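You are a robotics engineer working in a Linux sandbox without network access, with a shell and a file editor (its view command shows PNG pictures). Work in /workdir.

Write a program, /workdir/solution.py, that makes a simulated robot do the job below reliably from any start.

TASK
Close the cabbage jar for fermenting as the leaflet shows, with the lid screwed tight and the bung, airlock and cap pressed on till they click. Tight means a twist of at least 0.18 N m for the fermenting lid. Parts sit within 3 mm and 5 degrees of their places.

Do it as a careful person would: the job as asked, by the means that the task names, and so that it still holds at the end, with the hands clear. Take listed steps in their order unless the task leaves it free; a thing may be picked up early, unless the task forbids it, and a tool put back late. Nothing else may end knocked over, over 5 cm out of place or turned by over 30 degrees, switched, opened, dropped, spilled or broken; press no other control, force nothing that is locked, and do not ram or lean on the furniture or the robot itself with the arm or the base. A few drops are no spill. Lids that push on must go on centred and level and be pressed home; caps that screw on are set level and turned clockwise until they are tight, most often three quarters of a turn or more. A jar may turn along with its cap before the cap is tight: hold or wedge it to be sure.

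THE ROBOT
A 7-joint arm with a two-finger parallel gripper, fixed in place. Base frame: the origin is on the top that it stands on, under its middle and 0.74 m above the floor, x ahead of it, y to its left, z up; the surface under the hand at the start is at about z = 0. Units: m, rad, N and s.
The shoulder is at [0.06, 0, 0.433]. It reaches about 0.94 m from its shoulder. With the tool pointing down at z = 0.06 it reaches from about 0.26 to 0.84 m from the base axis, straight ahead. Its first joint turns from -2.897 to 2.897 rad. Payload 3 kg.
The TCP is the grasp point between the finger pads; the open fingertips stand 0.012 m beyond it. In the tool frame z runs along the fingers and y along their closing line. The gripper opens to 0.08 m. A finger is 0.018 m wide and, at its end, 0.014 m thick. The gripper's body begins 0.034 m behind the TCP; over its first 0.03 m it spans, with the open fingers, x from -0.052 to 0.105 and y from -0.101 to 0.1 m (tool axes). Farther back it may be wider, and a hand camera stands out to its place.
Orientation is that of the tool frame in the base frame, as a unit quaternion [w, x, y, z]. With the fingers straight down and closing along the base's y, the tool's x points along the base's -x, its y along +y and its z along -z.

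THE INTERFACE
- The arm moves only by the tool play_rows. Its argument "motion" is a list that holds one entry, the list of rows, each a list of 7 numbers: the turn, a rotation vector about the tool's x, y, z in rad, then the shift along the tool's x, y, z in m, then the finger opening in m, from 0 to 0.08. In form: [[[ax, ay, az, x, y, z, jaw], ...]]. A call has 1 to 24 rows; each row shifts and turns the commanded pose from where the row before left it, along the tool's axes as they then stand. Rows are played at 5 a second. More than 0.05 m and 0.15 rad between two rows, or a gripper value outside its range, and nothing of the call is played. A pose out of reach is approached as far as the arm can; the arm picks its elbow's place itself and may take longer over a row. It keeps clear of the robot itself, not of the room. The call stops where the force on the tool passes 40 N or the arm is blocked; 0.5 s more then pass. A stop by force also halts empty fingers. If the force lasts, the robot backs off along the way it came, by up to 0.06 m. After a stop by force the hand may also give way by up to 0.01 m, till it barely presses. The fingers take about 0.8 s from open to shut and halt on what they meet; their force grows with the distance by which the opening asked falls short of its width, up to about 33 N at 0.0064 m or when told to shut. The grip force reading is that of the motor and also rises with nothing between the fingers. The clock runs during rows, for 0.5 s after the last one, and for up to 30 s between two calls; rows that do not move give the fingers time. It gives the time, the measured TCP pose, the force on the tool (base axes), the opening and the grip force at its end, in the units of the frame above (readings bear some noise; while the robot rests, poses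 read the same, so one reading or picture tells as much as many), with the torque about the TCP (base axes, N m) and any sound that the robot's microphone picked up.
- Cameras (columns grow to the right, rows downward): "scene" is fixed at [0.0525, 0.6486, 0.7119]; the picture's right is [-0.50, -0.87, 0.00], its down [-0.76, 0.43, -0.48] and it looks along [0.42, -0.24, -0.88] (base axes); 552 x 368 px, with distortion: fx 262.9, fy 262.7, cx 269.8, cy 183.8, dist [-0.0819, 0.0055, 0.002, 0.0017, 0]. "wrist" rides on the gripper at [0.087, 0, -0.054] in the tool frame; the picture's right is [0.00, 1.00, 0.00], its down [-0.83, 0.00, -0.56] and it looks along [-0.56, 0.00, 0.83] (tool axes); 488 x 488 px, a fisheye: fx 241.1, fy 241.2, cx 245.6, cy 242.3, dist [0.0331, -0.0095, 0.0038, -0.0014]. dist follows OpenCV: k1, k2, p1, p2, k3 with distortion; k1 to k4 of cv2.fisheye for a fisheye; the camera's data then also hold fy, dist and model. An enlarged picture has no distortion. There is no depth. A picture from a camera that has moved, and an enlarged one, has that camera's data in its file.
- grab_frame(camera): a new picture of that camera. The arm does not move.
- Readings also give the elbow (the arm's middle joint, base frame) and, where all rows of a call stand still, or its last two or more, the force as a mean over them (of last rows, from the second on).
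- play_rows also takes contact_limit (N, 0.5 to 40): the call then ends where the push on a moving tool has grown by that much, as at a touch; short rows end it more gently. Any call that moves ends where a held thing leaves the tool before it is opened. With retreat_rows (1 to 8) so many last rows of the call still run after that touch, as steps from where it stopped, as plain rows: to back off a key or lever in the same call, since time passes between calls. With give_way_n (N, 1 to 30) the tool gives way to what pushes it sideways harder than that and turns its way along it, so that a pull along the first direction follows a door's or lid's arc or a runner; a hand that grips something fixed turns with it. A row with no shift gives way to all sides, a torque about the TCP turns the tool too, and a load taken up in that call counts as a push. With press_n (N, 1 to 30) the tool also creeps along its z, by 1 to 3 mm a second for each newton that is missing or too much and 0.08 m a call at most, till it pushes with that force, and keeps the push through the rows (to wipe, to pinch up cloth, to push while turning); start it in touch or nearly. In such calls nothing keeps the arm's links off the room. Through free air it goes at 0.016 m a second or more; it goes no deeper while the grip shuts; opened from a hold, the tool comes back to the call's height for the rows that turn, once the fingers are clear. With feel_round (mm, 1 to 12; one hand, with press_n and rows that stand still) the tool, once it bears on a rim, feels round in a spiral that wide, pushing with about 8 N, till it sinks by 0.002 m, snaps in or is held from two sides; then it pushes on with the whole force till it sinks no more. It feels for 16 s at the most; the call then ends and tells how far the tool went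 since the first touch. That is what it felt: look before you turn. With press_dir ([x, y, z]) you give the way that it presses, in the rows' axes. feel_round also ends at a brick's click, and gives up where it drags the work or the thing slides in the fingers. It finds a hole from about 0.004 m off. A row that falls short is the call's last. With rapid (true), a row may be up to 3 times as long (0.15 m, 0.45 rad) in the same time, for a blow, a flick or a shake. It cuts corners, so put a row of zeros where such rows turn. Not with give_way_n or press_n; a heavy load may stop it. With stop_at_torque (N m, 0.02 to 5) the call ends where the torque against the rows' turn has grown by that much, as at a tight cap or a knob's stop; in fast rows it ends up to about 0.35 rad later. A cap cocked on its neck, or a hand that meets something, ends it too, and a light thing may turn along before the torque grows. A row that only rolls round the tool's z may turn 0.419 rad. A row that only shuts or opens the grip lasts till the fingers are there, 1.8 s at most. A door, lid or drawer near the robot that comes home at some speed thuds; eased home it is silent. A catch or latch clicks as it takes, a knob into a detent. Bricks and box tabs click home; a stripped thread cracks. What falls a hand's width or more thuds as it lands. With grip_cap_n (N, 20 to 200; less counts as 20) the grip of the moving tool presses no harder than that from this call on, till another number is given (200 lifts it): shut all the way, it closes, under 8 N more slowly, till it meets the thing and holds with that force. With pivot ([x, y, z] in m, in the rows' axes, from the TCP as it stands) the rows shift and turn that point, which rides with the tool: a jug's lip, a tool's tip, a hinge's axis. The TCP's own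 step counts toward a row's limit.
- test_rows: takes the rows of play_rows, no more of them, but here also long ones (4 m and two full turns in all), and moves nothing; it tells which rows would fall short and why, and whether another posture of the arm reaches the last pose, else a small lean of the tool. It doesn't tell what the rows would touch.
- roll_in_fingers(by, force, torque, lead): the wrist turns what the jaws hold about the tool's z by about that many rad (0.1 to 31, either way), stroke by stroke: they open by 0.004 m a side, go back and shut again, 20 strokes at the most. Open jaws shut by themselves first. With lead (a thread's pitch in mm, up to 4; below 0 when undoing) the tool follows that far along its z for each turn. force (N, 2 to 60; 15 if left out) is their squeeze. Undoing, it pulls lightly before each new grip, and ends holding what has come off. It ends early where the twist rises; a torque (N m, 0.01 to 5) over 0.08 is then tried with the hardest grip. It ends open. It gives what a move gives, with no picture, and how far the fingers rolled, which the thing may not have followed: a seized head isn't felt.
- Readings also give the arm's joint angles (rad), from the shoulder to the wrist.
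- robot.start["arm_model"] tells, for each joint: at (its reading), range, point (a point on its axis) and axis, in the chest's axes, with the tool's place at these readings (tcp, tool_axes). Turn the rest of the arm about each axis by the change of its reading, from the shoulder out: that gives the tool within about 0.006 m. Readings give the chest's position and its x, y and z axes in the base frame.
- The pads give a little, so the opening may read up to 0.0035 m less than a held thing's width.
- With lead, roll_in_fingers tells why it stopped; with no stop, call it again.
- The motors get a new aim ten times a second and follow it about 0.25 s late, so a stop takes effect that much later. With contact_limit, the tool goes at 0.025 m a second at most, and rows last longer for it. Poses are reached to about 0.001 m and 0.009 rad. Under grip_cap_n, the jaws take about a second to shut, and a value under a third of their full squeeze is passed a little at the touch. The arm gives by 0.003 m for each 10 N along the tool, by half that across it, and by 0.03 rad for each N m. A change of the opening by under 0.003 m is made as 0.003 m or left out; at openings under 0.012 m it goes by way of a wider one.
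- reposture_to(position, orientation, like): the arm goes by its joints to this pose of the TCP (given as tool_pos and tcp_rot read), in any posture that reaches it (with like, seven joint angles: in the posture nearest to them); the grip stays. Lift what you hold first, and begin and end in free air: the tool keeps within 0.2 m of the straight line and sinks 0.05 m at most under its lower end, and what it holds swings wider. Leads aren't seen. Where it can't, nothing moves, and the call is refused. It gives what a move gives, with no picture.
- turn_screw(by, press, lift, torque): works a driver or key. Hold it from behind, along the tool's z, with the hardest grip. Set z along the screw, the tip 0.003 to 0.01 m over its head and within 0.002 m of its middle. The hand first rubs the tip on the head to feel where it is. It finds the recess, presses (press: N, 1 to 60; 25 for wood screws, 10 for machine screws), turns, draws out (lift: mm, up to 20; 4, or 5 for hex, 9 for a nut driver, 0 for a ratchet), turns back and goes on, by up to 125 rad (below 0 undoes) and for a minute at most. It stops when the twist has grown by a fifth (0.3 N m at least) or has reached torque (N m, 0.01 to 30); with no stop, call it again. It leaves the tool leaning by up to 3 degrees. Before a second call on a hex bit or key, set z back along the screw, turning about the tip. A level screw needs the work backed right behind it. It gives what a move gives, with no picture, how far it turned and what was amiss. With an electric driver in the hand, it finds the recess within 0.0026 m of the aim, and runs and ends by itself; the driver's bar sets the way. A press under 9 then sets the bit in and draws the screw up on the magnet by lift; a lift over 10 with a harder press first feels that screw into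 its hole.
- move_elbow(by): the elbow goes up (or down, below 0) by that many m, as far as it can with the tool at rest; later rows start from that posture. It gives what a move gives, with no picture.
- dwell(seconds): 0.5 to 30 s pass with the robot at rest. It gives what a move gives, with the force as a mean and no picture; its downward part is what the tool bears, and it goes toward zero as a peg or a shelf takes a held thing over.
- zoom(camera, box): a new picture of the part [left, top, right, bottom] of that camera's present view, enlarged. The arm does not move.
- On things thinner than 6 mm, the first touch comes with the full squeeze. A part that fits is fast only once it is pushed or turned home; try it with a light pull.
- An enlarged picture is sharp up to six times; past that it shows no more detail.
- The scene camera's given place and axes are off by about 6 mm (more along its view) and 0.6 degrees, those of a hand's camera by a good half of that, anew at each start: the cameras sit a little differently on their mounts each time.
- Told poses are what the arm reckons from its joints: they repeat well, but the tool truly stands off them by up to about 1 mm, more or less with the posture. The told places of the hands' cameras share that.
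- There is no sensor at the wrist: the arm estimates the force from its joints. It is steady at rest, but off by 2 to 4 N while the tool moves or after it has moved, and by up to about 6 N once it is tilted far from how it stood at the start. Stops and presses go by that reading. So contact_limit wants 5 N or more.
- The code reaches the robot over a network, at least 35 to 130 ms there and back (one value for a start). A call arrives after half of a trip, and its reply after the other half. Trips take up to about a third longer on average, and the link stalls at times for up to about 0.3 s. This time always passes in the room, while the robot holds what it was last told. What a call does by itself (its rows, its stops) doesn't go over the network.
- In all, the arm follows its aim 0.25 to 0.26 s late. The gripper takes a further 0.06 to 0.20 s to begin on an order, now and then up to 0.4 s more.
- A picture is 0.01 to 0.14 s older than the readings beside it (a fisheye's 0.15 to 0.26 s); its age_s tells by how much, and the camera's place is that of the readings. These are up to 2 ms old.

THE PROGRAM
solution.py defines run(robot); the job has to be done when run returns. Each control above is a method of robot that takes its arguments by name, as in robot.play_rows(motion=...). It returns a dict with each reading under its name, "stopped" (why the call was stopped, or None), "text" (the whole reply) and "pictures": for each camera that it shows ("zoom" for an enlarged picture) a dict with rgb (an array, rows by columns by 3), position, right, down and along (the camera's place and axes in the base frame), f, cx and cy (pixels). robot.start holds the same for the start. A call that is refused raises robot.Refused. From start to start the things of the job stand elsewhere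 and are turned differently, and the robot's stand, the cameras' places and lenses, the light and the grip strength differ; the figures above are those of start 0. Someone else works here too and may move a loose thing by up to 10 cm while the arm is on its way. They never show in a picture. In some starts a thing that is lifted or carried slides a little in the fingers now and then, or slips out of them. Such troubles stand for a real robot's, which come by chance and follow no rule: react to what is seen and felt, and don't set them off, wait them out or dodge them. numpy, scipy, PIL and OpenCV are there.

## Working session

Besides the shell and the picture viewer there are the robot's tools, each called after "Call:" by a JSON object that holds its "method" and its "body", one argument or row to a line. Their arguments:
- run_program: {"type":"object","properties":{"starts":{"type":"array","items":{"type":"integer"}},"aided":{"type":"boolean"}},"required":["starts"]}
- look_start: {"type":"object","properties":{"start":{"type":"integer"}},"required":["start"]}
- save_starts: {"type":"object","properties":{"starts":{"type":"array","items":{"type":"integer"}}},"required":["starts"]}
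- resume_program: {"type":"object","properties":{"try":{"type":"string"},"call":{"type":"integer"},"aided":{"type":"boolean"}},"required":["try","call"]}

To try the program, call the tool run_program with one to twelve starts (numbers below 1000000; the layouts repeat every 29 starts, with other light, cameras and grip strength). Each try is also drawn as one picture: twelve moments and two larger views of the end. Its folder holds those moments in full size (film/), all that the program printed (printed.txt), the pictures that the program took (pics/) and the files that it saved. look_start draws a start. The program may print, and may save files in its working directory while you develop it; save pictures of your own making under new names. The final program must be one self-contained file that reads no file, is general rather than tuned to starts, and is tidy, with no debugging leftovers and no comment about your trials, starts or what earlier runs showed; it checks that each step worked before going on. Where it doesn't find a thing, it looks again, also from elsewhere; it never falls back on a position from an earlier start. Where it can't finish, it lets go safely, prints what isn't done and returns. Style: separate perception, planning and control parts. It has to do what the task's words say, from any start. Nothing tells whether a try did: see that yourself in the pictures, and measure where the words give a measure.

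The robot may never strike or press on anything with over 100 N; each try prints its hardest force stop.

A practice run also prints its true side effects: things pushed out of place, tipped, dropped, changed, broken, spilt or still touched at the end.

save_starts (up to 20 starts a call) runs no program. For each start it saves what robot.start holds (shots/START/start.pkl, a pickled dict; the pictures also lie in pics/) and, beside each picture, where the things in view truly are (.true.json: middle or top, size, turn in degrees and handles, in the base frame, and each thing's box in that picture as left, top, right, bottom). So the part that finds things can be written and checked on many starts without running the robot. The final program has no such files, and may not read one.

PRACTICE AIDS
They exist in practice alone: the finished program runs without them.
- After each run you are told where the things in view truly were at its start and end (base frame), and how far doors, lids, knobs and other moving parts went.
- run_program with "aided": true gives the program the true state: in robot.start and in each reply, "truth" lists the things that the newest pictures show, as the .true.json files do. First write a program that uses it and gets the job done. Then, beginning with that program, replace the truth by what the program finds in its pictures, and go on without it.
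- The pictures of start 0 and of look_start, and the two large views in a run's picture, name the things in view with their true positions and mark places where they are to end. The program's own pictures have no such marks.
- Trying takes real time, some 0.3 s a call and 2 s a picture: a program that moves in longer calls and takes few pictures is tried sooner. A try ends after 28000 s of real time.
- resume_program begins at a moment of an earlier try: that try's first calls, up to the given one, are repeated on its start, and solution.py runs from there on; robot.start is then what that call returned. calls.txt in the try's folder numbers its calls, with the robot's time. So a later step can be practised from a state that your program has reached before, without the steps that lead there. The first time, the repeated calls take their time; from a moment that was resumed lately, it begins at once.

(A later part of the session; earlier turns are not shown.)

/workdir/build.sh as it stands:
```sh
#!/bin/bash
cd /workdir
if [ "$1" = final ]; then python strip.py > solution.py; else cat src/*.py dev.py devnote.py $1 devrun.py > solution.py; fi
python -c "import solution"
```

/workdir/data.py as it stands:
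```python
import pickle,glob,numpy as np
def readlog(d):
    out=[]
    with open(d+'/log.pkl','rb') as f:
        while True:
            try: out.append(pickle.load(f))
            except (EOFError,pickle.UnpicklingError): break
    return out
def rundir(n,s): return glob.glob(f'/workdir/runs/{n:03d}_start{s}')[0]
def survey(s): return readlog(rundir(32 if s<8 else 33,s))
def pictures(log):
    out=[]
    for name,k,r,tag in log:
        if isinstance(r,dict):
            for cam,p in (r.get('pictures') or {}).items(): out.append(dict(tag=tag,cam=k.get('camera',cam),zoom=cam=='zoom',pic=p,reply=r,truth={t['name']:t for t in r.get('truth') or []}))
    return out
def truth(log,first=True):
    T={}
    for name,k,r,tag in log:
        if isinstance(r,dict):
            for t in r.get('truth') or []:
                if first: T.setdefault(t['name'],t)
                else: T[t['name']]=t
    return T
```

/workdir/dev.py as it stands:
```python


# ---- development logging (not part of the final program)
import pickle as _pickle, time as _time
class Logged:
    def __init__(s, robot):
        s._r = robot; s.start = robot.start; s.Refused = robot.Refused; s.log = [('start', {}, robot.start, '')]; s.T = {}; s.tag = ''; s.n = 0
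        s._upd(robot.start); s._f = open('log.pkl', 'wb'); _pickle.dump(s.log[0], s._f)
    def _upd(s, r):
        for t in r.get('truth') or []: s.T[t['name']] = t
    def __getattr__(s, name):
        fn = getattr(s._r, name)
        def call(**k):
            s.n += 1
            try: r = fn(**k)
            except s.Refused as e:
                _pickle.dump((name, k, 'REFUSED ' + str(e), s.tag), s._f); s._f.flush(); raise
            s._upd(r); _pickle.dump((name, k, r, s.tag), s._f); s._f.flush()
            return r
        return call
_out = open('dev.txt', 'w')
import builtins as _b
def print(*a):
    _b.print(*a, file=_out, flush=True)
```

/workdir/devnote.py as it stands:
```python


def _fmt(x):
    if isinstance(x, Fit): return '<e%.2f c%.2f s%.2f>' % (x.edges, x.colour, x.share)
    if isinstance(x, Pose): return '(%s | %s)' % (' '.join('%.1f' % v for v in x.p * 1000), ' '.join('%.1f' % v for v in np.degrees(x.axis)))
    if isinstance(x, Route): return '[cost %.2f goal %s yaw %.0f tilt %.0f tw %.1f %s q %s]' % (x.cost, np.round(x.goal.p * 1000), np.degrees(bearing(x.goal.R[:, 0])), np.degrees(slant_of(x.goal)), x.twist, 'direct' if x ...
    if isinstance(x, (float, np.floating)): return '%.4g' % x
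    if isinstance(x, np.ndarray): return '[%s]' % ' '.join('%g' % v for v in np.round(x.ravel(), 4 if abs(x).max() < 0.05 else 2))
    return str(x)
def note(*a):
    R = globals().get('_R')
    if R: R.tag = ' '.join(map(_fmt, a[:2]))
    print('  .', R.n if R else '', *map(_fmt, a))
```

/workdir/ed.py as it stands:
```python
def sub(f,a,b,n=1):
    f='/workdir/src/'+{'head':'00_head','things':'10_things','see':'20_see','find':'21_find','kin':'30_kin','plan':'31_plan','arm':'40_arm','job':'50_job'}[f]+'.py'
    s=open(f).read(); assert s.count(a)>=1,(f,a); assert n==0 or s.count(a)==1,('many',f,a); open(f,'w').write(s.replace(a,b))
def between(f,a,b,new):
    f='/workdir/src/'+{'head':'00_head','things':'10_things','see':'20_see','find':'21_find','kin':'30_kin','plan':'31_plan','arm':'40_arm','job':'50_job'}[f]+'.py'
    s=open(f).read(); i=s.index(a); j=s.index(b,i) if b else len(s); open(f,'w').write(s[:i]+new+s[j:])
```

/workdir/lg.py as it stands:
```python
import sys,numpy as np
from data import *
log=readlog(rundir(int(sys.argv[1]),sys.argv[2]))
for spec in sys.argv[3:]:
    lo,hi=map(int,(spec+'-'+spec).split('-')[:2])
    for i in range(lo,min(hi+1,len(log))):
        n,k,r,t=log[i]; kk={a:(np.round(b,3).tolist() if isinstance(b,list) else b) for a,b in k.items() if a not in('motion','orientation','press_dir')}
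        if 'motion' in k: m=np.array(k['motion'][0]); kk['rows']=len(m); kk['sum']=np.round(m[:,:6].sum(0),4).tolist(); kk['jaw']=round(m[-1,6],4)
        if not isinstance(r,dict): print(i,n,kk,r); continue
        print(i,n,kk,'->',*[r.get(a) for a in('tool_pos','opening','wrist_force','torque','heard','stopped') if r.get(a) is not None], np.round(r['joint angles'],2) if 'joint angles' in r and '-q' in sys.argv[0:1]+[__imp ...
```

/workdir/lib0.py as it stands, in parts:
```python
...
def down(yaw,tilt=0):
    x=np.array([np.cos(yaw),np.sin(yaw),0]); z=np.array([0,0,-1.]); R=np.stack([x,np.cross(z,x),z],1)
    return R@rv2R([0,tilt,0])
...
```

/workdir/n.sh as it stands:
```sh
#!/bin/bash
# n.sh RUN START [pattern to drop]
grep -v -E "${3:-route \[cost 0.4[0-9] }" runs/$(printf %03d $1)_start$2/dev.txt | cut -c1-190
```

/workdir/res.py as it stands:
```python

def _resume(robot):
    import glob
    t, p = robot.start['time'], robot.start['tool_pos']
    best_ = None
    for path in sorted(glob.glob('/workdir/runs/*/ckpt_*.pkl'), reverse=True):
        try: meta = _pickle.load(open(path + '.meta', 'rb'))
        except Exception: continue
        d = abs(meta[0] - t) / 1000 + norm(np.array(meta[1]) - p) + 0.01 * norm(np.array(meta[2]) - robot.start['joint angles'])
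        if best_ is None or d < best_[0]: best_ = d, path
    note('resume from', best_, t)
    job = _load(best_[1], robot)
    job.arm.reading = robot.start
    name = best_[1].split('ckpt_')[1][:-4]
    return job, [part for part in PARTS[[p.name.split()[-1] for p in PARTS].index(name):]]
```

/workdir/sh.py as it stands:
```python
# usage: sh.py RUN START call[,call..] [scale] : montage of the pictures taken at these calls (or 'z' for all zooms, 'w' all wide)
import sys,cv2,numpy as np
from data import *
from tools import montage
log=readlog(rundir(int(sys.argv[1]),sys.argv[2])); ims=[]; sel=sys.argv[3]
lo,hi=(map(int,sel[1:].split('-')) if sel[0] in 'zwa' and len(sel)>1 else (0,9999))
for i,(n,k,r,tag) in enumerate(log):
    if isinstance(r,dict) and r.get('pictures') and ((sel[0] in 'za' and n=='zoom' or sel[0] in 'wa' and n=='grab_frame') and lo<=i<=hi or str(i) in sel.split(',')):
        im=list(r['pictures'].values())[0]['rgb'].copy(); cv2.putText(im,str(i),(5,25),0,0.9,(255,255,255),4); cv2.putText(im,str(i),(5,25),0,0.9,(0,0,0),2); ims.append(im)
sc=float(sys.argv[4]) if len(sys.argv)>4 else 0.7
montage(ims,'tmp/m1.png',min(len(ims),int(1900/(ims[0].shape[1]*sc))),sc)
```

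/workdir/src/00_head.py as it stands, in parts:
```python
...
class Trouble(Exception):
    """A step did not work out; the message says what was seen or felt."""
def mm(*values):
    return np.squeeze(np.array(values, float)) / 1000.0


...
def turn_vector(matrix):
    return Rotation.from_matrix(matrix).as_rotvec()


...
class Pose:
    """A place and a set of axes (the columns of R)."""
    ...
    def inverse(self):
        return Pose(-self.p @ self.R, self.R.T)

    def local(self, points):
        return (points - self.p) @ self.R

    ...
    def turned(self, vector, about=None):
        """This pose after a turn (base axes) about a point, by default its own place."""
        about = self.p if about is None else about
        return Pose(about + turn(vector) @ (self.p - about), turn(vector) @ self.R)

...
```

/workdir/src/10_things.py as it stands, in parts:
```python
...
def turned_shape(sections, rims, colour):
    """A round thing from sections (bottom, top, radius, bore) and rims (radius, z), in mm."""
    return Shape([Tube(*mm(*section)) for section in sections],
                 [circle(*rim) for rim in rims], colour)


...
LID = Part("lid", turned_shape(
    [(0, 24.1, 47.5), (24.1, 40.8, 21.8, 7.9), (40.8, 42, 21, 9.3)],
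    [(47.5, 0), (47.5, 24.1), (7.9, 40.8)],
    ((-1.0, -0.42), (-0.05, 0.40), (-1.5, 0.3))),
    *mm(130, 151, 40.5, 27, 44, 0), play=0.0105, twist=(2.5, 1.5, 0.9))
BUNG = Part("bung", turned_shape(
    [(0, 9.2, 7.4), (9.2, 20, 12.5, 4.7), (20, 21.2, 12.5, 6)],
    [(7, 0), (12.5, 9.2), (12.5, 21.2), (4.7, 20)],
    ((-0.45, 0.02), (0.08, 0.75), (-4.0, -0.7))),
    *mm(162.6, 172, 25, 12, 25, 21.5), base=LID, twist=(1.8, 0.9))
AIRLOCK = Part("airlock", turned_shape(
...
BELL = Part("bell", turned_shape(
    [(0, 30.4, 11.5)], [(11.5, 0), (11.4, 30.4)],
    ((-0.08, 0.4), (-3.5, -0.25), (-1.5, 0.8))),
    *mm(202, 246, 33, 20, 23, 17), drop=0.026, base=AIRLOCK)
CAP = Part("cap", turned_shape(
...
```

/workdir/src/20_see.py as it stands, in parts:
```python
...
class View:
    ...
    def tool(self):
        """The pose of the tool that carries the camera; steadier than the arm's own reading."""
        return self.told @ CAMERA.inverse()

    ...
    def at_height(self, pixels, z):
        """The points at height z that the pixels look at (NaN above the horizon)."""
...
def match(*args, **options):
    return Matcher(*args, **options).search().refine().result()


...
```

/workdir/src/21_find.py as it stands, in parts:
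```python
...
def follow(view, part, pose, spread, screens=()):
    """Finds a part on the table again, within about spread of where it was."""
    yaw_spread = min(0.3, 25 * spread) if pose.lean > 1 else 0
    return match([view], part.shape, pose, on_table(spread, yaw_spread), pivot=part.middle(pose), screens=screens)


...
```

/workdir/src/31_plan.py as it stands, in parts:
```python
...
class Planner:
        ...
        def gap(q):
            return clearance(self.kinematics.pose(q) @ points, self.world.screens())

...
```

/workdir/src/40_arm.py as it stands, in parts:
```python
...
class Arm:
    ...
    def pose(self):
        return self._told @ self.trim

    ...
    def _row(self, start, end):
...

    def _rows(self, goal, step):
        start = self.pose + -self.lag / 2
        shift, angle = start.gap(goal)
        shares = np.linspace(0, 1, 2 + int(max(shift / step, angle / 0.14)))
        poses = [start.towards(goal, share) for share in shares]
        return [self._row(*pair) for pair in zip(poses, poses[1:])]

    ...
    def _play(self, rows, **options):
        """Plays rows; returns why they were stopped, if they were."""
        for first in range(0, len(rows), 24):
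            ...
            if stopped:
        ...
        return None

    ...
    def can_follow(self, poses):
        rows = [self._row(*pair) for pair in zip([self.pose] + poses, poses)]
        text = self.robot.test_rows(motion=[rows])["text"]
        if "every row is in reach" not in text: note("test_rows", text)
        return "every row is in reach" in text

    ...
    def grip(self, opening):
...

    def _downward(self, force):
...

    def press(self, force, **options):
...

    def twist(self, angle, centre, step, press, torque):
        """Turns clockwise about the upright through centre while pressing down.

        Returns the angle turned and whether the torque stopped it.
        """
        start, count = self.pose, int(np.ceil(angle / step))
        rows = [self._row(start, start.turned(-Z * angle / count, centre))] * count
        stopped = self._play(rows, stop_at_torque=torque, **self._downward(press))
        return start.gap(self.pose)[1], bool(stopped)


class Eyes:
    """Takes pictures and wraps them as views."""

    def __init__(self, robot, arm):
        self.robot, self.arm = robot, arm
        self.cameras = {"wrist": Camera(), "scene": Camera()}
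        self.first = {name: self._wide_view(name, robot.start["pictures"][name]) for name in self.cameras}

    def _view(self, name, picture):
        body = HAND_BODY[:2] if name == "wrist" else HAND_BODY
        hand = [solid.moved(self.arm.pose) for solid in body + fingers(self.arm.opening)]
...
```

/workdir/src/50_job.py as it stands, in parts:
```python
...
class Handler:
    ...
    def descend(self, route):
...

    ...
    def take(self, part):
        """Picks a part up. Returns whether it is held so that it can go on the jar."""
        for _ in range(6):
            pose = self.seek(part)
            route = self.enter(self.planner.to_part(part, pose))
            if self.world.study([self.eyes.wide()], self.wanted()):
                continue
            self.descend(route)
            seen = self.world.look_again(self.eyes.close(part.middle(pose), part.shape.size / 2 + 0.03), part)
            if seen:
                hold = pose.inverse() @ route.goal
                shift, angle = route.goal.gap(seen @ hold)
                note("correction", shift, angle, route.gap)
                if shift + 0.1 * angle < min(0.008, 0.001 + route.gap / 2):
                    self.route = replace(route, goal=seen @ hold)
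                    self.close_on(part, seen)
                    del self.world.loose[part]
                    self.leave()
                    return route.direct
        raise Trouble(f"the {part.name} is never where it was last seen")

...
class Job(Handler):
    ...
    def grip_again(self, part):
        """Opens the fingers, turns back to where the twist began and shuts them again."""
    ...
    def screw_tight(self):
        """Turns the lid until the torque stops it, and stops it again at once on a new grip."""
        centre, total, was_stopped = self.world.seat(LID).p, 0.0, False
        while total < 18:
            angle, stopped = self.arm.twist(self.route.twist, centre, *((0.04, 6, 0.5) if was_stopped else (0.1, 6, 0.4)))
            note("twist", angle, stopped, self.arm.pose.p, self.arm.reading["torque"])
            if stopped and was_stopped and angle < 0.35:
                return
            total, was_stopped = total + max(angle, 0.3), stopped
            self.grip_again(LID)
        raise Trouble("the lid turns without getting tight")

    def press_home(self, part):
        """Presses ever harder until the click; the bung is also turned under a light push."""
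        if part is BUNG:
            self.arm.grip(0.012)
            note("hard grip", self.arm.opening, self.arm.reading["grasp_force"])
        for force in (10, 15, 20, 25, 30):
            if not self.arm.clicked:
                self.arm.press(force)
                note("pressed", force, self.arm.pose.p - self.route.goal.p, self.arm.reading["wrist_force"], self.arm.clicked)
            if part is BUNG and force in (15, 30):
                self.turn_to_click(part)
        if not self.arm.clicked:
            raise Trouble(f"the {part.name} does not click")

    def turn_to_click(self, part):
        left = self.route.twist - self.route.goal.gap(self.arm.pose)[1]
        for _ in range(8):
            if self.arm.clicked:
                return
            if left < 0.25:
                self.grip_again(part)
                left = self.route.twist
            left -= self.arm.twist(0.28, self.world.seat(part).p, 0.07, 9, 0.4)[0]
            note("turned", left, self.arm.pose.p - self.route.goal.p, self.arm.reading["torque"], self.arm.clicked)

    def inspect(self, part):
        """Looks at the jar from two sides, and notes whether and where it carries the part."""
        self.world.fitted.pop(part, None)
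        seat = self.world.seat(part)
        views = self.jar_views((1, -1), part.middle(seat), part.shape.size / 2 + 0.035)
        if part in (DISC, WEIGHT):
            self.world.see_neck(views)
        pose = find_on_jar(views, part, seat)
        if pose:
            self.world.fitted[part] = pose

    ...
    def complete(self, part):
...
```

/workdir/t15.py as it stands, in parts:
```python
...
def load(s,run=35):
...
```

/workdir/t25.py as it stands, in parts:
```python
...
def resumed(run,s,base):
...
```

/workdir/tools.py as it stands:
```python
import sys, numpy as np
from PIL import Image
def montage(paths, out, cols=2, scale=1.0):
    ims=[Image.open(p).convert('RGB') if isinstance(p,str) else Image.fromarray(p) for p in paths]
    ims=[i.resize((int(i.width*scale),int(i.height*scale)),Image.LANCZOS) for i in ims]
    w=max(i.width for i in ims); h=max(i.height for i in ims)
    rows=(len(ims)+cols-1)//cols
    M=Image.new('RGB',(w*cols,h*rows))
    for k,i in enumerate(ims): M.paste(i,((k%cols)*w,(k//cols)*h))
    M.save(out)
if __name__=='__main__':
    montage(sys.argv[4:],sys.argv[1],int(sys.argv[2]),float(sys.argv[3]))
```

View /workdir/tmp/m1.png

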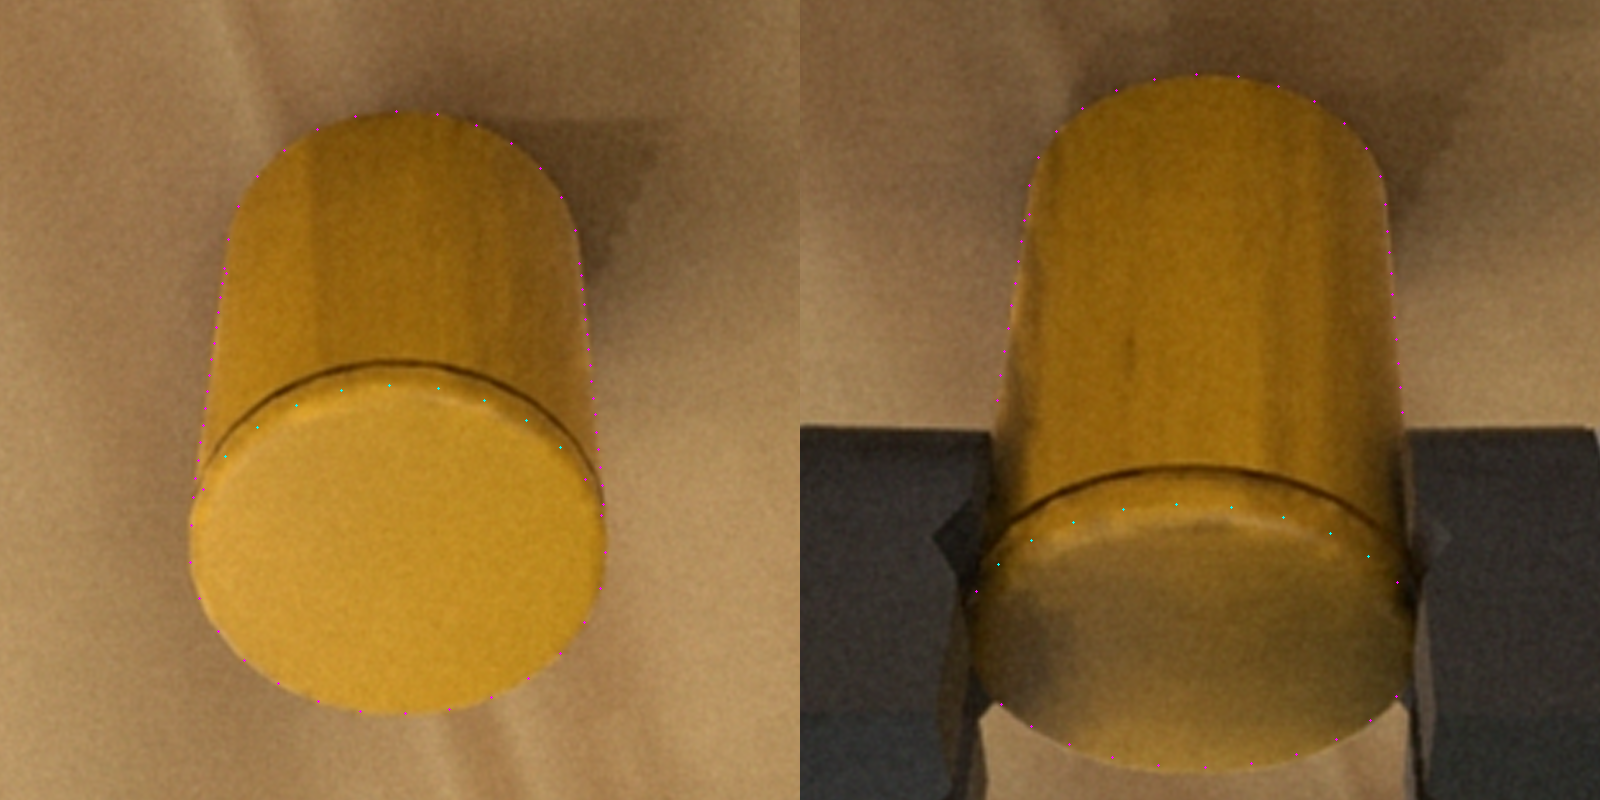

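```bash
cd /workdir; cat > t26.py <<'EOF'
from t25 import *
log,V=resumed(43,13,39)
for rims in ([(11.5,0),(11.4,30.4)],[(11.5,0),(11.5,28),(11.2,30.6)],[(11.5,0),(11.5,28.2),(11.0,30.8)],[(11.5,0),(11.5,27.8),(10.8,31)]):
  BELL.shape=turned_shape([(0,30.4,11.5)],rims,BELL.shape.colour); print(rims)
  for n0,ns in ((6,(12,15,18)),(24,(30,33,36)),(42,(48,51,54)),(60,(66,69,72))):
    v=V[n0]; f=follow(v,BELL,Pose((0.191,-0.235,0)),0.004)
    hold=f.pose.inverse()@V[ns[0]].tool; out=[]
    for n in ns:
        v=V[n]; tool=v.tool
        g=match([v],BELL.shape,tool@hold.inverse(),(0.003,0.0005,0.003,0.01,0.08,0.01),axes=tool.R,pivot=tool.p)
        out.append('e%.2f %s %.1f'%(g.edges,np.round((tool.local(g.pose.p)-hold.inverse().p)*1000,1),np.degrees(turn_vector(tool.R.T@g.pose.R@hold.R))[1]))
    print('  e%.2f'%f.edges,*out,sep=' | ')
EOF
python t26.py
```

```text
[(11.5, 0), (11.4, 30.4)]
  e0.97 | e0.91 [-0.1  0.1 -0.8] -4.0 | e0.98 [-0.2  0.  -0.8] -4.3 | e0.98 [-0.1  0.1 -0.7] -4.1
  e0.95 | e0.98 [ 0.  -0.1 -0.1] -0.5 | e0.94 [ 0.2 -0.2 -0.5] -1.1 | e1.00 [ 0.1 -0.2 -0.7] -4.0
  e0.99 | e0.97 [-0.3 -0.5 -0.4] -0.2 | e0.95 [-0.1 -0.6 -0.8] -0.6 | e1.00 [-0.1 -0.6 -1.2] -3.9
  e0.97 | e0.89 [ 0.1  0.8 -0.7] -2.1 | e0.96 [-0.2  0.8 -0.9] -4.8 | e0.86 [ 0.7  0.8 -0.7] 1.8
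[(11.5, 0), (11.5, 28), (11.2, 30.6)]
  e0.94 | e0.85 [-0.1  0.1 -0. ] 0.2 | e0.94 [ 0.1  0.  -0.2] 1.4 | e0.95 [ 0.4  0.1 -0.3] 1.6
  e0.94 | e0.84 [-0.  -0.2 -0. ] 0.2 | e0.93 [ 0.2 -0.3 -0.2] 1.2 | e0.84 [ 0.4 -0.2 -0.3] 0.0
  e0.95 | e0.93 [-0.4 -0.7 -0.1] 1.8 | e0.84 [-0.2 -0.6 -0.6] -0.2 | e0.89 [ 0.1 -0.6 -0.7] 0.0
  e0.91 | e0.87 [ 0.2  0.7 -0.2] 1.9 | e0.90 [ 0.2  0.7 -0.5] 1.2 | e0.92 [ 0.5  0.7 -0.5] 1.4
[(11.5, 0), (11.5, 28.2), (11.0, 30.8)]
  e0.90 | e0.86 [-0.2  0.1 -0. ] -0.1 | e0.96 [-0.1  0.  -0.1] 1.0 | e0.96 [ 0.2  0.1 -0.2] 1.3
  e0.84 | e0.83 [-0.1 -0.2  0. ] -0.2 | e0.87 [-0.  -0.3 -0.2] -0.5 | e0.86 [ 0.2 -0.2 -0.2] 0.1
  e0.90 | e0.85 [-0.4 -0.6 -0.3] -0.2 | e0.97 [-0.2 -0.6 -0.4] 0.9 | e0.92 [ 0.2 -0.6 -0.6] 1.2
  e0.88 | e0.87 [ 0.1  0.7 -0.5] -0.1 | e0.81 [-0.1  0.7 -0.4] -0.7 | e0.92 [ 0.3  0.7 -0.3] 1.1
[(11.5, 0), (11.5, 27.8), (10.8, 31)]
  e0.83 | e0.85 [-0.1  0.   0.1] 0.8 | e0.94 [-0.  0. -0.] 0.5 | e0.90 [ 0.3  0.  -0.2] 0.7
  e0.86 | e0.84 [ 0.1 -0.1  0.2] 0.7 | e0.89 [ 0.2 -0.2 -0.1] 0.4 | e0.87 [ 0.4 -0.2 -0.2] 0.6
  e0.82 | e0.85 [-0.2 -0.6  0.1] 2.3 | e0.90 [-0.1 -0.6 -0.4] 0.3 | e0.90 [ 0.3 -0.6 -0.7] 0.5
  e0.85 | e0.81 [ 0.2  0.7 -0.3] 0.5 | e0.83 [-0.   0.7 -0.2] 0.4 | e0.88 [ 0.2  0.7 -0.2] 0.7
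```

```bash
cd /workdir; grep -h gripped runs/03[79]_*/dev.txt | awk '{print $4,$5,$6,$7}' | sort | awk '{k=$1; a[k]=a[k]" | "$2" "$3" "$4} END{for(k in a) print k, substr(a[k],1,260)}'
python - <<'EOF'
from ed import *
sub('things',"[(0, 30.4, 11.5)], [(11.5, 0), (11.4, 30.4)],","[(0, 30.7, 11.5)], [(11.5, 0), (11.5, 28.4), (11.1, 30.7)],")
sub('things',"*mm(202, 246, 33, 20, 23, 17), drop=0.026","*mm(202, 246, 34, 20, 23, 17), drop=0.024")
sub('things',"*mm(162.6, 172, 25, 12, 25, 21.5), base=LID,","*mm(162.6, 172, 25, 12, 25, 21.5), play=0.0105, base=LID,")
between('arm',"    def twist(self","\n\nclass Eyes",'''    def twist(self, start, angle, centre, step, press, torque):
        """Turns the pose start clockwise about the upright through centre while pressing down.

        Returns the angle turned and whether the torque stopped it.
        """
        here, count = self.pose, int(np.ceil(angle / step))
        poses = [start.at_height(here.p[2]).turned(-Z * angle * k / count, centre) for k in range(1, count + 1)]
        stopped = self._play(self._rows_through(poses), stop_at_torque=torque, **self._downward(press))
        return here.gap(self.pose)[1], bool(stopped)
''')
sub('arm',"    def _rows(self, goal, step):","    def _rows_through(self, poses):\n        return [self._row(*pair) for pair in zip([self.pose] + poses, poses)]\n\n    def _rows(self, goal, step):")
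sub('arm','''        rows = [self._row(*pair) for pair in zip([self.pose] + poses, poses)]
        text = self.robot.test_rows(motion=[rows])["text"]''','''        text = self.robot.test_rows(motion=[self._rows_through(poses)])["text"]''')
sub('job',"self.arm.twist(self.route.twist, centre,","self.arm.twist(self.arm.pose, self.route.twist, centre,")
sub('job',"        self.descend(route)\n        self.arm.clicked = False\n","        self.descend(route)\n        self.arm.clicked = False\n        if part is BUNG:\n            self.arm.grip(0.012)\n")
between('job',"    def press_home","    def inspect",'''    def press_home(self, part):
        """Presses ever harder until the click; the bung is also turned under a lighter push."""
        if part is BUNG:
            self.arm.grip(0.012)
        for force in (10, 15, 20, 25, 30):
            if not self.arm.clicked:
                self.arm.press(force)
                note("pressed", force, (self.arm.pose.p - self.route.goal.p) * 1000, self.arm.reading["wrist_force"], self.arm.clicked)
            if part is BUNG and force in (20, 30):
                self.turn_to_click(part)
        if not self.arm.clicked:
            raise Trouble(f"the {part.name} does not click")

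    def turn_to_click(self, part):
        for _ in range(8):
            if self.arm.clicked:
                return
            goal = self.route.goal
            centre = (goal @ self.load.hold.inverse()).p
            if goal.gap(self.arm.pose)[1] > self.route.twist - 0.25:
                self.grip_again(part)
                self.arm.grip(0.012)
            self.arm.twist(goal.turned(-Z * goal.gap(self.arm.pose)[1], centre), 0.28, centre, 0.07, 12, 0.4)
            note("turned", goal.gap(self.arm.pose)[1], (self.arm.pose.p - goal.p) * 1000, self.arm.reading["wrist_force"], self.arm.clicked)

''')
EOF
cat > x6.py <<'EOF'

def run(robot):
    job, todo = _resume(robot)
    job.planner.hold_costs = {}
    try:
        while todo:
            note("=====", todo[0].name)
            job.complete(todo[0])
            todo.pop(0)
        print("The jar is closed.")
    except Trouble as trouble:
        print(f"Stopped: {trouble}. Not done: {', '.join(part.name for part in todo)}.")
EOF
./build.sh "res.py x6.py"
```

```text
bung  | 0.0209 3.4 [-0.0001 | 0.0218 2.1 [-0.0003 | 0.022 3.2 [0.0002 | 0.022 3.8 [-0.0002 | 0.0223 3.6 [-0.0004 | 0.0223 4.1 [-0. | 0.0224 3.4 [0.0005 | 0.0243 11.4 [0.0003
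bell  | 0.0217 25.7 [-0.0005 | 0.022 36 [
weight  | 0.0256 36.6 [0. | 0.0256 36.7 [-0.0009 | 0.0266 42.8 [0.0004 | 0.0266 42.9 [0.0002 | 0.0269 38.5 [-0.0002 | 0.027 33.1 [0.0003 | 0.0276 32.6 [-0.0003
rim  | seal 0 27 | seal 0.009 32.5 | seal 0.009 36.8 | seal 0.009 37.3 | seal 0.009 37.8 | seal 0.0091 43.2 | seal 0.0091 43.6 | seal 0.0094 38.5
lid  | 0.0433 38 [-0.0002 | 0.0433 43.1 [-0.0005 | 0.0439 36.1 [ | 0.0441 42.7 [ | 0.0441 42.9 [0.0001 | 0.0443 33.2 [0.0003 | 0.0443 36.9 [0 | 0.0445 42.8 [-0.0006
follower  | disc 0.0106 43.2 | disc 0.011 42.7 | disc 0.0115 37.2 | disc 0.0117 37.6 | disc 0.0118 33.2 | disc 0.0119 36.9
airlock  | 0.0327 21 [-0.0003 | 0.0327 21.2 [-0.0001 | 0.0327 26.2 [0.0001 | 0.0328 37.4 [-0.0002 | 0.0334 25.1 [-0.0003 | 0.0338 25.7 [-0.0003 | 0.0338 26 [ | 0.0338 36.6 [-0.0006 | 0.0338 36.8 [-0.0005
```

Call:
{"method": "resume_program", "body": {
  "try": "039_start14",
  "call": 199,
  "aided": true
}}

```text
start 14: the program ran to its end; ended at 621 s after 194 calls; force stops 0; side effects: none; picture: runs/044_start14/film.png
truly, at the start (base frame, m): follower disc middle [0.551, 0.291, 0.025], turned 1.0 degrees; stoneware weight middle [0.474, 0.394, 0.02], turned -110.0 degrees; rim seal middle [0.623, 0.544, 0.006], turned 17.0 degrees; airlock bell middle [0.415, 0.047, 0.016], turned 68.0 degrees; fermenting lid middle [0.686, 0.198, 0.021], turned 36.0 degrees; rubber bung middle [0.405, 0.194, 0.011], turned 90.0 degrees; airlock middle [0.262, 0.031, 0.017], turned 57.0 degrees; airlock cap middle [0.375, -0.122, 0.008], turned -101.0 degrees; cabbage jar middle [0.506, 0.145, 0.079], turned -135.0 degrees
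truly, at the end (base frame, m): follower disc middle [0.507, 0.146, 0.119], turned -63.0 degrees; stoneware weight middle [0.506, 0.145, 0.119], turned -145.0 degrees; airlock bell middle [0.507, 0.145, 0.218], turned 175.0 degrees; fermenting lid middle [0.506, 0.145, 0.151], turned 101.0 degrees; rubber bung middle [0.506, 0.145, 0.173], turned -178.0 degrees; airlock middle [0.507, 0.145, 0.207], turned 20.0 degrees; airlock cap middle [0.507, 0.145, 0.243], turned -85.0 degrees; cabbage jar middle [0.506, 0.145, 0.079], turned -138.0 degrees; leaflet middle [0.738, -0.023, 0.133], turned -142.0 degrees
The jar is closed.
```

```bash
cd /workdir; ./n.sh 44 14
```

```text
  . 0 resume from (np.float64(0.0003236067977499202), '/workdir/runs/039_start14/ckpt_bung.pkl') 341.7
  . 0 ===== bung
  . 0 route [cost 1.97 goal [405. 194.  25.] yaw 135 tilt 0 tw 0.0 direct q [ 0.5 -0.3  0.   2.7  0.   0.8  1.3]]
  . 8 close look bung <e0.93 c0.97 s1.00>
  . 8 correction 0.001918 0 0.007812
  . 12 gripped bung 0.0223 4.5 [-0.0001 -0 0.0003]
  . 14 route [cost 0.57 goal [506. 146. 188.] yaw -135 tilt 0 tw 1.8 direct q [-0.1 -0.1  0.4  2.4  0.1  0.8 -0.5]]
  . 21 in hand bung <e0.72 c0.87 s0.86> shift [-0.12 0.16 -0.02] turn [0.12 0.08 -0]
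  . 25 at mouth [0.08 0.08 12.15] 0.004004
  . 26 lowered [-0.32 -0.12 8.75] [1.2, 1.2, 1.9] False
  . 28 pressed 10 [-0.22 -0.02 8.25] [-1.8, 0.2, 8.8] False
  . 29 pressed 15 [0.38 0.38 6.95] [-3.9, -1.0, 15.0] False
  . 30 pressed 20 [1.18 1.28 6.25] [-4.8, 1.1, 17.9] False
  . 31 turned 0.2867 [-0.22 0.23 5.05] [-0.1, 2.3, 9.2] False
  . 32 turned 0.5611 [0.76 -0.85 2.55] [-1.8, -1.3, 15.9] True
  . 38 route [cost 0.62 goal [507. 145. 343.] yaw 90 tilt 0 tw 0.0 direct q [ 0.3 -0.1 -0.   2.4  0.   0.8  1.9]]
  . 41 on jar bung <e0.93 c0.97 s1.00> (0.2 -0.9 0.9 | 0.2 -0.3 57.3)
  . 41 ===== airlock
  . 41 route [cost 4.76 goal [261.  28.  18.] yaw -108 tilt 49 tw 0.0 REGRIP q [ 0.5 -0.4  0.2  2.8 -0.4  1.5 -0.5]]
  . 49 close look airlock <e0.91 c0.38 s1.00> <e0.12 c0.19 s1.00>
  . 49 correction 0.002349 0.002992 0.01559
  . 53 gripped airlock 0.0338 36.5 [-0.0003 0 -0.0002]
  . 55 route [cost 0.89 goal [373. 379.  18.] yaw 12 tilt 49 tw 0.0 direct q [ 1.2 -0.2 -0.3  2.6 -1.6  0.6 -1. ]]
  . 64 route [cost 0.86 goal [391. 378.  18.] yaw 177 tilt 46 tw 0.0 direct q [0.4 0.4 0.3 1.8 0.4 1.6 0.6]]
  . 73 close look airlock <e0.87 c0.36 s1.00> <e0.36 c0.14 s1.00>
  . 73 correction 0.004845 0.2662 0.05
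  . 74 route [cost 0.83 goal [395. 381.  18.] yaw -168 tilt 46 tw 0.0 direct q [0.5 0.5 0.2 1.6 0.3 1.8 0.5]]
  . 82 close look airlock <e0.93 c0.36 s1.00> <e0.28 c0.24 s1.00>
  . 82 correction 0.0001947 7.805e-05 0.05
  . 86 gripped airlock 0.0331 36.9 [0.0008 0.0002 0.0003]
  . 94 in hand airlock <e0.91 c0.61 s0.83> shift [0.44 0.58 0.81] turn [-0.37 -0.2 0.36]
  . 98 at mouth [0.2 0.02 19.41] 0.003689
  . 99 lowered [0.2 -0.08 1.91] [-0.9, -1.8, 1.8] False
  . 110 gripped airlock 0.0335 37.1 [0.0001 -0.0006 0.0005]
  . 111 pressed 10 [0.76 -0.6 0.11] [1.4, 2.0, 9.4] False
  . 112 pressed 15 [0.86 -0.6 0.01] [-0.1, 1.6, 14.4] False
  . 113 pressed 20 [0.56 -0.1 -0.59] [-2.4, 0.3, 19.6] True
  . 119 route [cost 0.62 goal [507. 145. 343.] yaw 90 tilt 0 tw 0.0 direct q [ 0.3 -0.1 -0.   2.4  0.   0.8  1.9]]
  . 122 on jar airlock <e0.86 c0.58 s1.00> (-0.2 0.1 0.6 | 0.2 -0.2 57.3)
  . 122 ===== bell
  . 122 route [cost 0.96 goal [415.  46.  34.] yaw -135 tilt 0 tw 0.0 direct q [ 0.1 -0.5  0.   2.8  0.   0.8 -0.7]]
  . 130 close look bell <e0.94 c0.96 s1.00>
  . 130 correction 0.00183 0 0.03633
  . 134 gripped bell 0.022 35.9 [-0.0004 0 0.0006]
  . 142 in hand bell <e0.94 c0.87 s0.82> shift [-0.13 0.3 -0.17] turn [-0 0.43 0]
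  . 146 at mouth [-0.49 -0.26 22.99] 0.002498
  . 147 lowered [-0.19 -0.16 0.19] [1.0, -0.2, 0.5] False
  . 153 route [cost 0.62 goal [507. 145. 343.] yaw 90 tilt 0 tw 0.0 direct q [ 0.3 -0.1 -0.   2.4  0.   0.8  1.9]]
  . 156 on jar bell <e0.53 c0.30 s1.00> (0.7 0.2 0.5 | -0.1 -0.6 57.3)
  . 156 ===== cap
  . 156 route [cost 1.00 goal [ 374. -123.   15.] yaw -45 tilt 0 tw 0.0 direct q [-0.4 -0.5  0.   2.8  0.   0.8 -2.7]]
  . 164 close look cap <e0.99 c0.70 s1.00>
  . 164 correction 0.001629 0 0.0479
  . 168 gripped cap 0.0389 36.1 [-0.0005 -0.0002 0.0006]
  . 176 in hand cap <e0.85 c0.85 s0.87> shift [-0.08 0.24 0.04] turn [0.02 -0.54 0]
  . 180 at mouth [-0.52 0.18 13.28] 0.001066
  . 181 lowered [-0.42 0.08 9.98] [1.1, 1.7, -0.2] False
  . 182 lowered [-0.02 0.28 1.78] [0.5, -0.6, 0.8] False
  . 183 pressed 10 [0.28 0.58 1.58] [-3.1, -1.4, 9.7] False
  . 184 pressed 15 [0.78 0.48 1.38] [-3.3, -1.2, 15.5] False
  . 185 pressed 20 [1.48 0.28 0.38] [-2.8, -0.9, 20.2] True
  . 191 route [cost 0.62 goal [507. 145. 343.] yaw 90 tilt 0 tw 0.0 direct q [ 0.3 -0.1 -0.   2.4  0.   0.8  1.9]]
  . 194 on jar cap <e0.91 c0.76 s1.00> (0.9 0.3 0.6 | -0.2 -0.1 57.3)
The jar is closed.
  . 194 cpu 15.79
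```

View /workdir/runs/044_start14/film.png

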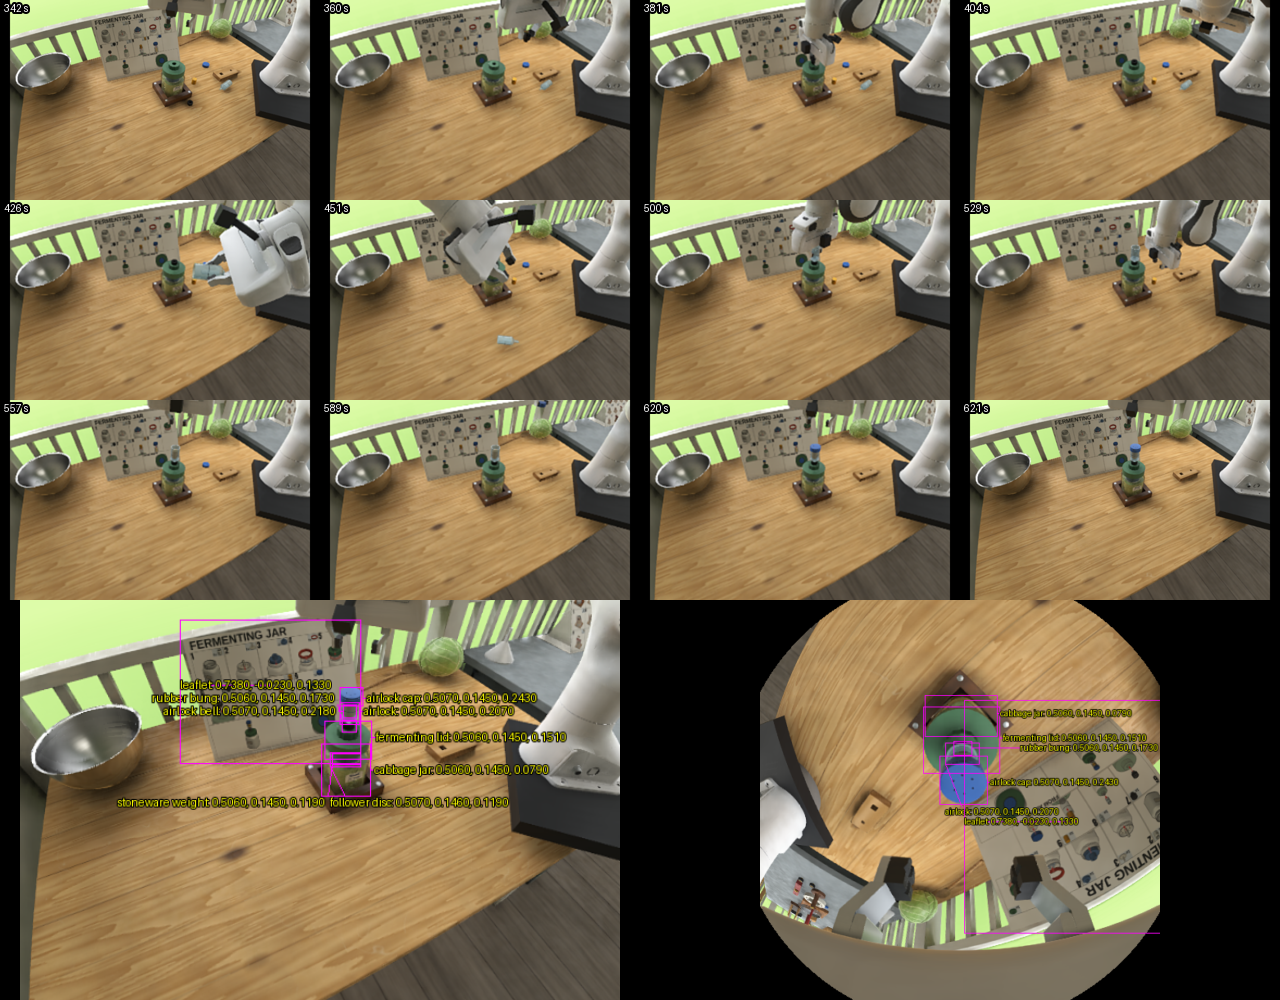

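```bash
cd /workdir; cat runs/044_start14/printed.txt | tail -20 | cut -c1-400; python lg.py 44 14 26-33 180-186 | cut -c1-260; python sh.py 44 14 38,41,119,122,153,156,191,194,37,118,152,190 0.9; python sh.py 44 14 z100-200 0.8
```

```text
The jar is closed.
26 play_rows {'contact_limit': 6, 'rows': 2, 'sum': [0.0, 0.0, 0.0, 0.0001, -0.0001, 0.012], 'jaw': np.float64(0.012)} -> [0.5061, 0.1454, 0.1966] 0.0241 [1.2, 1.2, 1.9] [-0.24, 0.27, 0.15] stopped in row 2: the force on the tool changed by as much as was aske
27 play_rows {'rows': 1, 'sum': [0.0, 0.0, 0.0, 0.0, 0.0, 0.0], 'jaw': np.float64(0.012)} -> [0.5061, 0.1454, 0.1966] 0.0241 [1.1, 1.1, 1.6] [-0.24, 0.26, 0.16]  
28 play_rows {'press_n': 10, 'rows': 8, 'sum': [0.0, 0.0, 0.0, 0.0, 0.0, 0.0], 'jaw': np.float64(0.012)} -> [0.5062, 0.1455, 0.1961] 0.0241 [-1.8, 0.2, 8.8] [-0.22, 0.3, 0.18]  
29 play_rows {'press_n': 15, 'rows': 8, 'sum': [0.0, 0.0, 0.0, 0.0, 0.0, 0.0], 'jaw': np.float64(0.012)} -> [0.5068, 0.1459, 0.1948] 0.0241 [-3.9, -1.0, 15.0] [-0.16, 0.27, 0.21]  
30 play_rows {'press_n': 20, 'rows': 8, 'sum': [0.0, 0.0, 0.0, 0.0, 0.0, 0.0], 'jaw': np.float64(0.012)} -> [0.5076, 0.1468, 0.1941] 0.0241 [-4.8, 1.1, 17.9] [-0.05, 0.3, 0.29]  
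31 play_rows {'stop_at_torque': 0.4, 'press_n': 12, 'rows': 4, 'sum': [-0.0005, 0.0001, 0.2893, 0.0018, -0.0, -0.0], 'jaw': np.float64(0.012)} -> [0.5061, 0.1458, 0.1929] 0.0227 [-0.1, 2.3, 9.2] [0.0, 0.28, 0.18]  
32 play_rows {'stop_at_torque': 0.4, 'press_n': 12, 'rows': 4, 'sum': [-0.0024, 0.001, 0.28, 0.0001, -0.0002, -0.0], 'jaw': np.float64(0.012)} -> [0.507, 0.1448, 0.1904] 0.023 [-1.8, -1.3, 15.9] [-0.17, 0.19, 0.38] snap  
33 play_rows {'rows': 1, 'sum': [0.0, 0.0, 0.0, 0.0, 0.0, 0.0], 'jaw': np.float64(0.037)} -> [0.5069, 0.1448, 0.1903] 0.0367 [1.5, -0.4, 0.9] [-0.1, 0.28, 0.12]  
180 play_rows {'rows': 1, 'sum': [0.0, 0.0, 0.0, -0.0002, -0.0003, 0.0027], 'jaw': np.float64(0.033)} -> [0.5065, 0.1455, 0.2633] 0.0389 [2.4, 1.3, 1.7] [-0.2, 0.32, 0.26]  
181 play_rows {'contact_limit': 6, 'rows': 2, 'sum': [0.0, 0.0, 0.0, 0.0001, -0.0, 0.0134], 'jaw': np.float64(0.033)} -> [0.5066, 0.1454, 0.26] 0.0389 [1.1, 1.7, -0.2] [-0.25, 0.25, 0.03] stopped in row 2: the force on the tool changed by as much as was asked;
182 play_rows {'contact_limit': 6, 'rows': 1, 'sum': [0.0, 0.0, 0.0, 0.0003, -0.0001, 0.01], 'jaw': np.float64(0.033)} -> [0.507, 0.1456, 0.2518] 0.0389 [0.5, -0.6, 0.8] [-0.07, 0.19, 0.15] stopped in row 1: the force on the tool changed by as much as was aske
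183 play_rows {'press_n': 10, 'rows': 8, 'sum': [0.0, 0.0, 0.0, 0.0, 0.0, 0.0], 'jaw': np.float64(0.033)} -> [0.5073, 0.1459, 0.2516] 0.0389 [-3.1, -1.4, 9.7] [-0.16, 0.18, 0.17]  
184 play_rows {'press_n': 15, 'rows': 8, 'sum': [0.0, 0.0, 0.0, 0.0, 0.0, 0.0], 'jaw': np.float64(0.033)} -> [0.5078, 0.1458, 0.2514] 0.0389 [-3.3, -1.2, 15.5] [-0.21, 0.13, 0.16]  
185 play_rows {'press_n': 20, 'rows': 8, 'sum': [0.0, 0.0, 0.0, 0.0, 0.0, 0.0], 'jaw': np.float64(0.033)} -> [0.5085, 0.1456, 0.2504] 0.0389 [-2.8, -0.9, 20.2] [-0.32, 0.45, 0.4] snap  
186 play_rows {'rows': 1, 'sum': [0.0, 0.0, 0.0, 0.0, 0.0, 0.0], 'jaw': np.float64(0.052)} -> [0.5077, 0.1452, 0.2503] 0.0518 [1.9, 1.1, -0.3] [-0.25, 0.33, 0.24]  
```

View /workdir/tmp/m1.png

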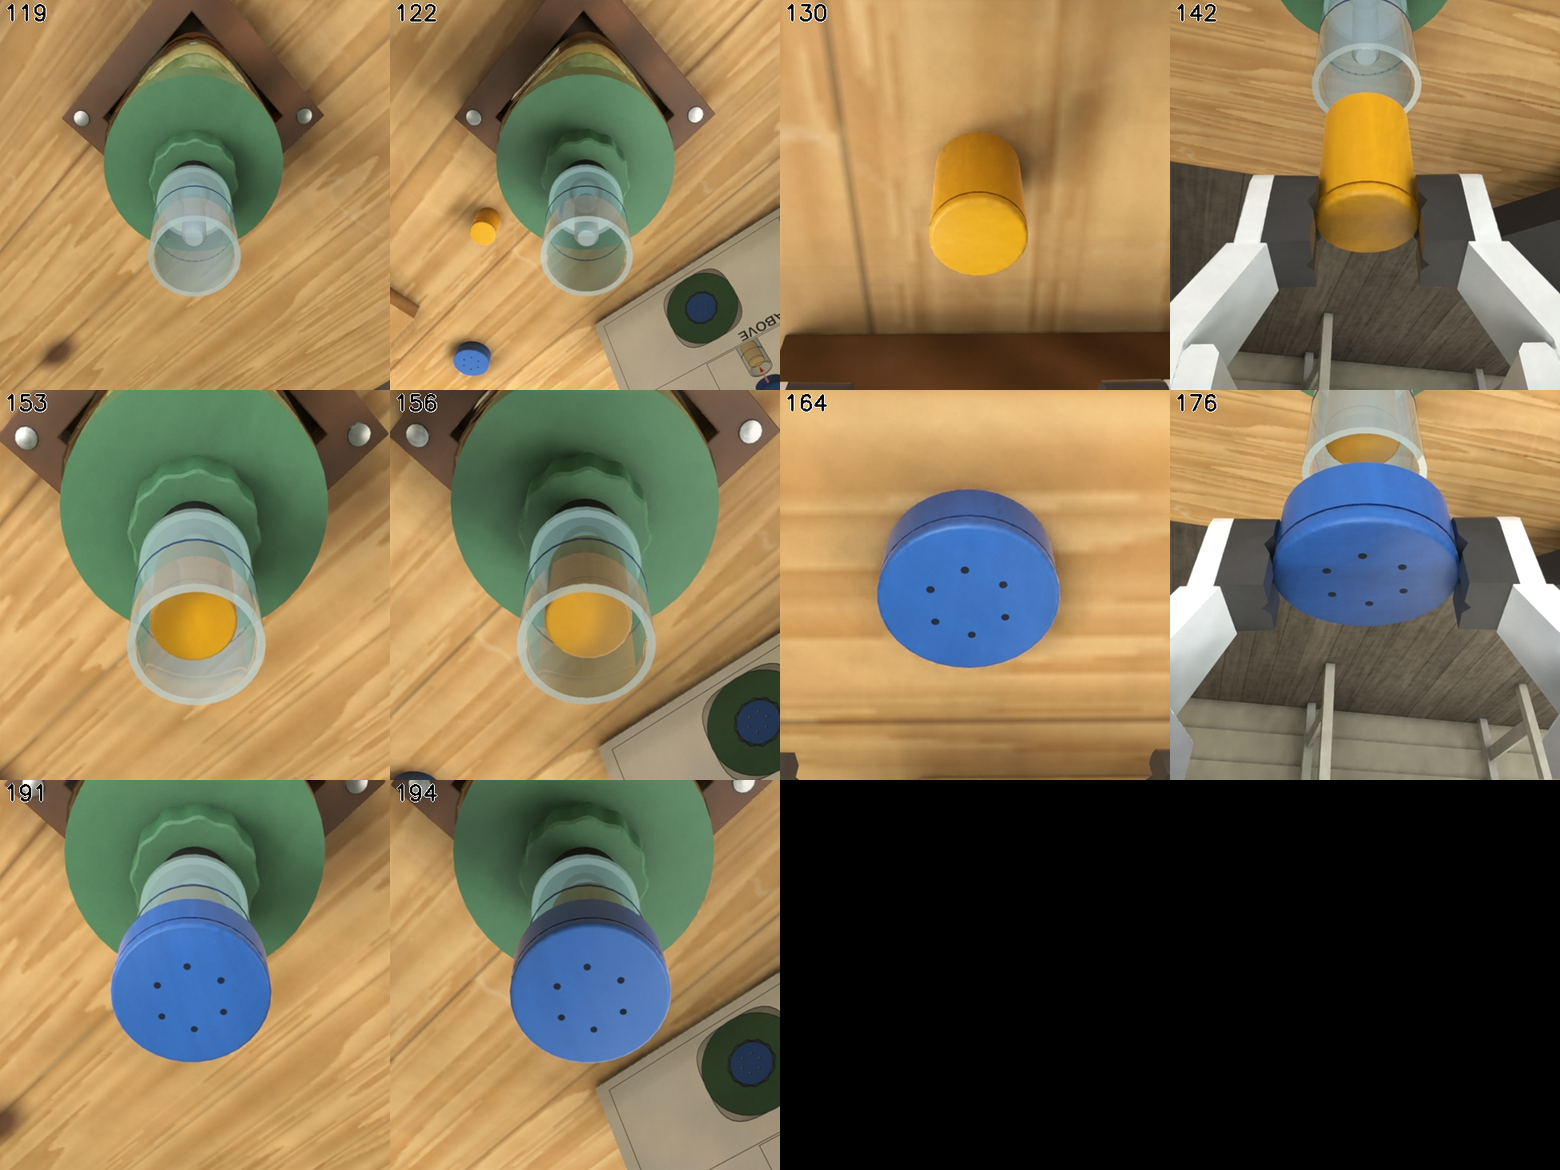

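```bash
cd /workdir; cat > tr.py <<'EOF'
# tr.py RUN START... : when do disc / weight / jar move (truth)
import sys,numpy as np
from data import *
for s in sys.argv[2:]:
    log=readlog(rundir(int(sys.argv[1]),s)); last=None; T={}; print('start',s)
    for i,(n,k,r,tag) in enumerate(log):
        if isinstance(r,dict) and r.get('truth'):
            for t in r['truth']: T[t['name']]=t
            if 'cabbage jar' not in T: continue
            j=np.array(T['cabbage jar']['middle'])
            row=[(np.round(j[:2]*1000,1).tolist(),T['cabbage jar'].get('turn'))]
            for nm in ('follower disc','stoneware weight'):
                if nm in T:
                    d=(np.array(T[nm]['middle'])-j)*1000
                    if np.hypot(*d[:2])<10 and d[2]<45: row.append(np.round(d,1).tolist())
            if row!=last: print('  ',i,tag[:22],*row)
            last=row
EOF
python - <<'EOF'
from data import *
log=readlog(rundir(44,14))
print([t for t in log[41][2]['truth']][:2])
EOF
python tr.py 39 13 14 0 9 | cut -c1-130 | head -70; python tr.py 42 14; python tr.py 44 14
```

```text
[{'name': 'follower disc', 'centre': [0.507, 0.146, 0.119], 'size': [0.068, 0.068, 0.049], 'yaw': -63.0, 'tilt': 0, 'foot_top_z': [0.095, 0.144]}, {'name': 'stoneware weight', 'centre': [0.506, 0.145, 0.119], 'size': [0.064, 0.064, 0.04], 'yaw': -145.0, 'tilt': 0, 'foot_top_z': [0.099, 0.139]}]
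start 13
start 14
start 14Traceback (most recent call last):
  File "/workdir/tr.py", line 10, in <module>
    j=np.array(T['cabbage jar']['middle'])
               ~~~~~~~~~~~~~~~~^^^^^^^^^^
KeyError: 'middle'
Traceback (most recent call last):
  File "/workdir/tr.py", line 10, in <module>
    j=np.array(T['cabbage jar']['middle'])
               ~~~~~~~~~~~~~~~~^^^^^^^^^^
KeyError: 'middle'
Traceback (most recent call last):
  File "/workdir/tr.py", line 10, in <module>
    j=np.array(T['cabbage jar']['middle'])
               ~~~~~~~~~~~~~~~~^^^^^^^^^^
KeyError: 'middle'
```

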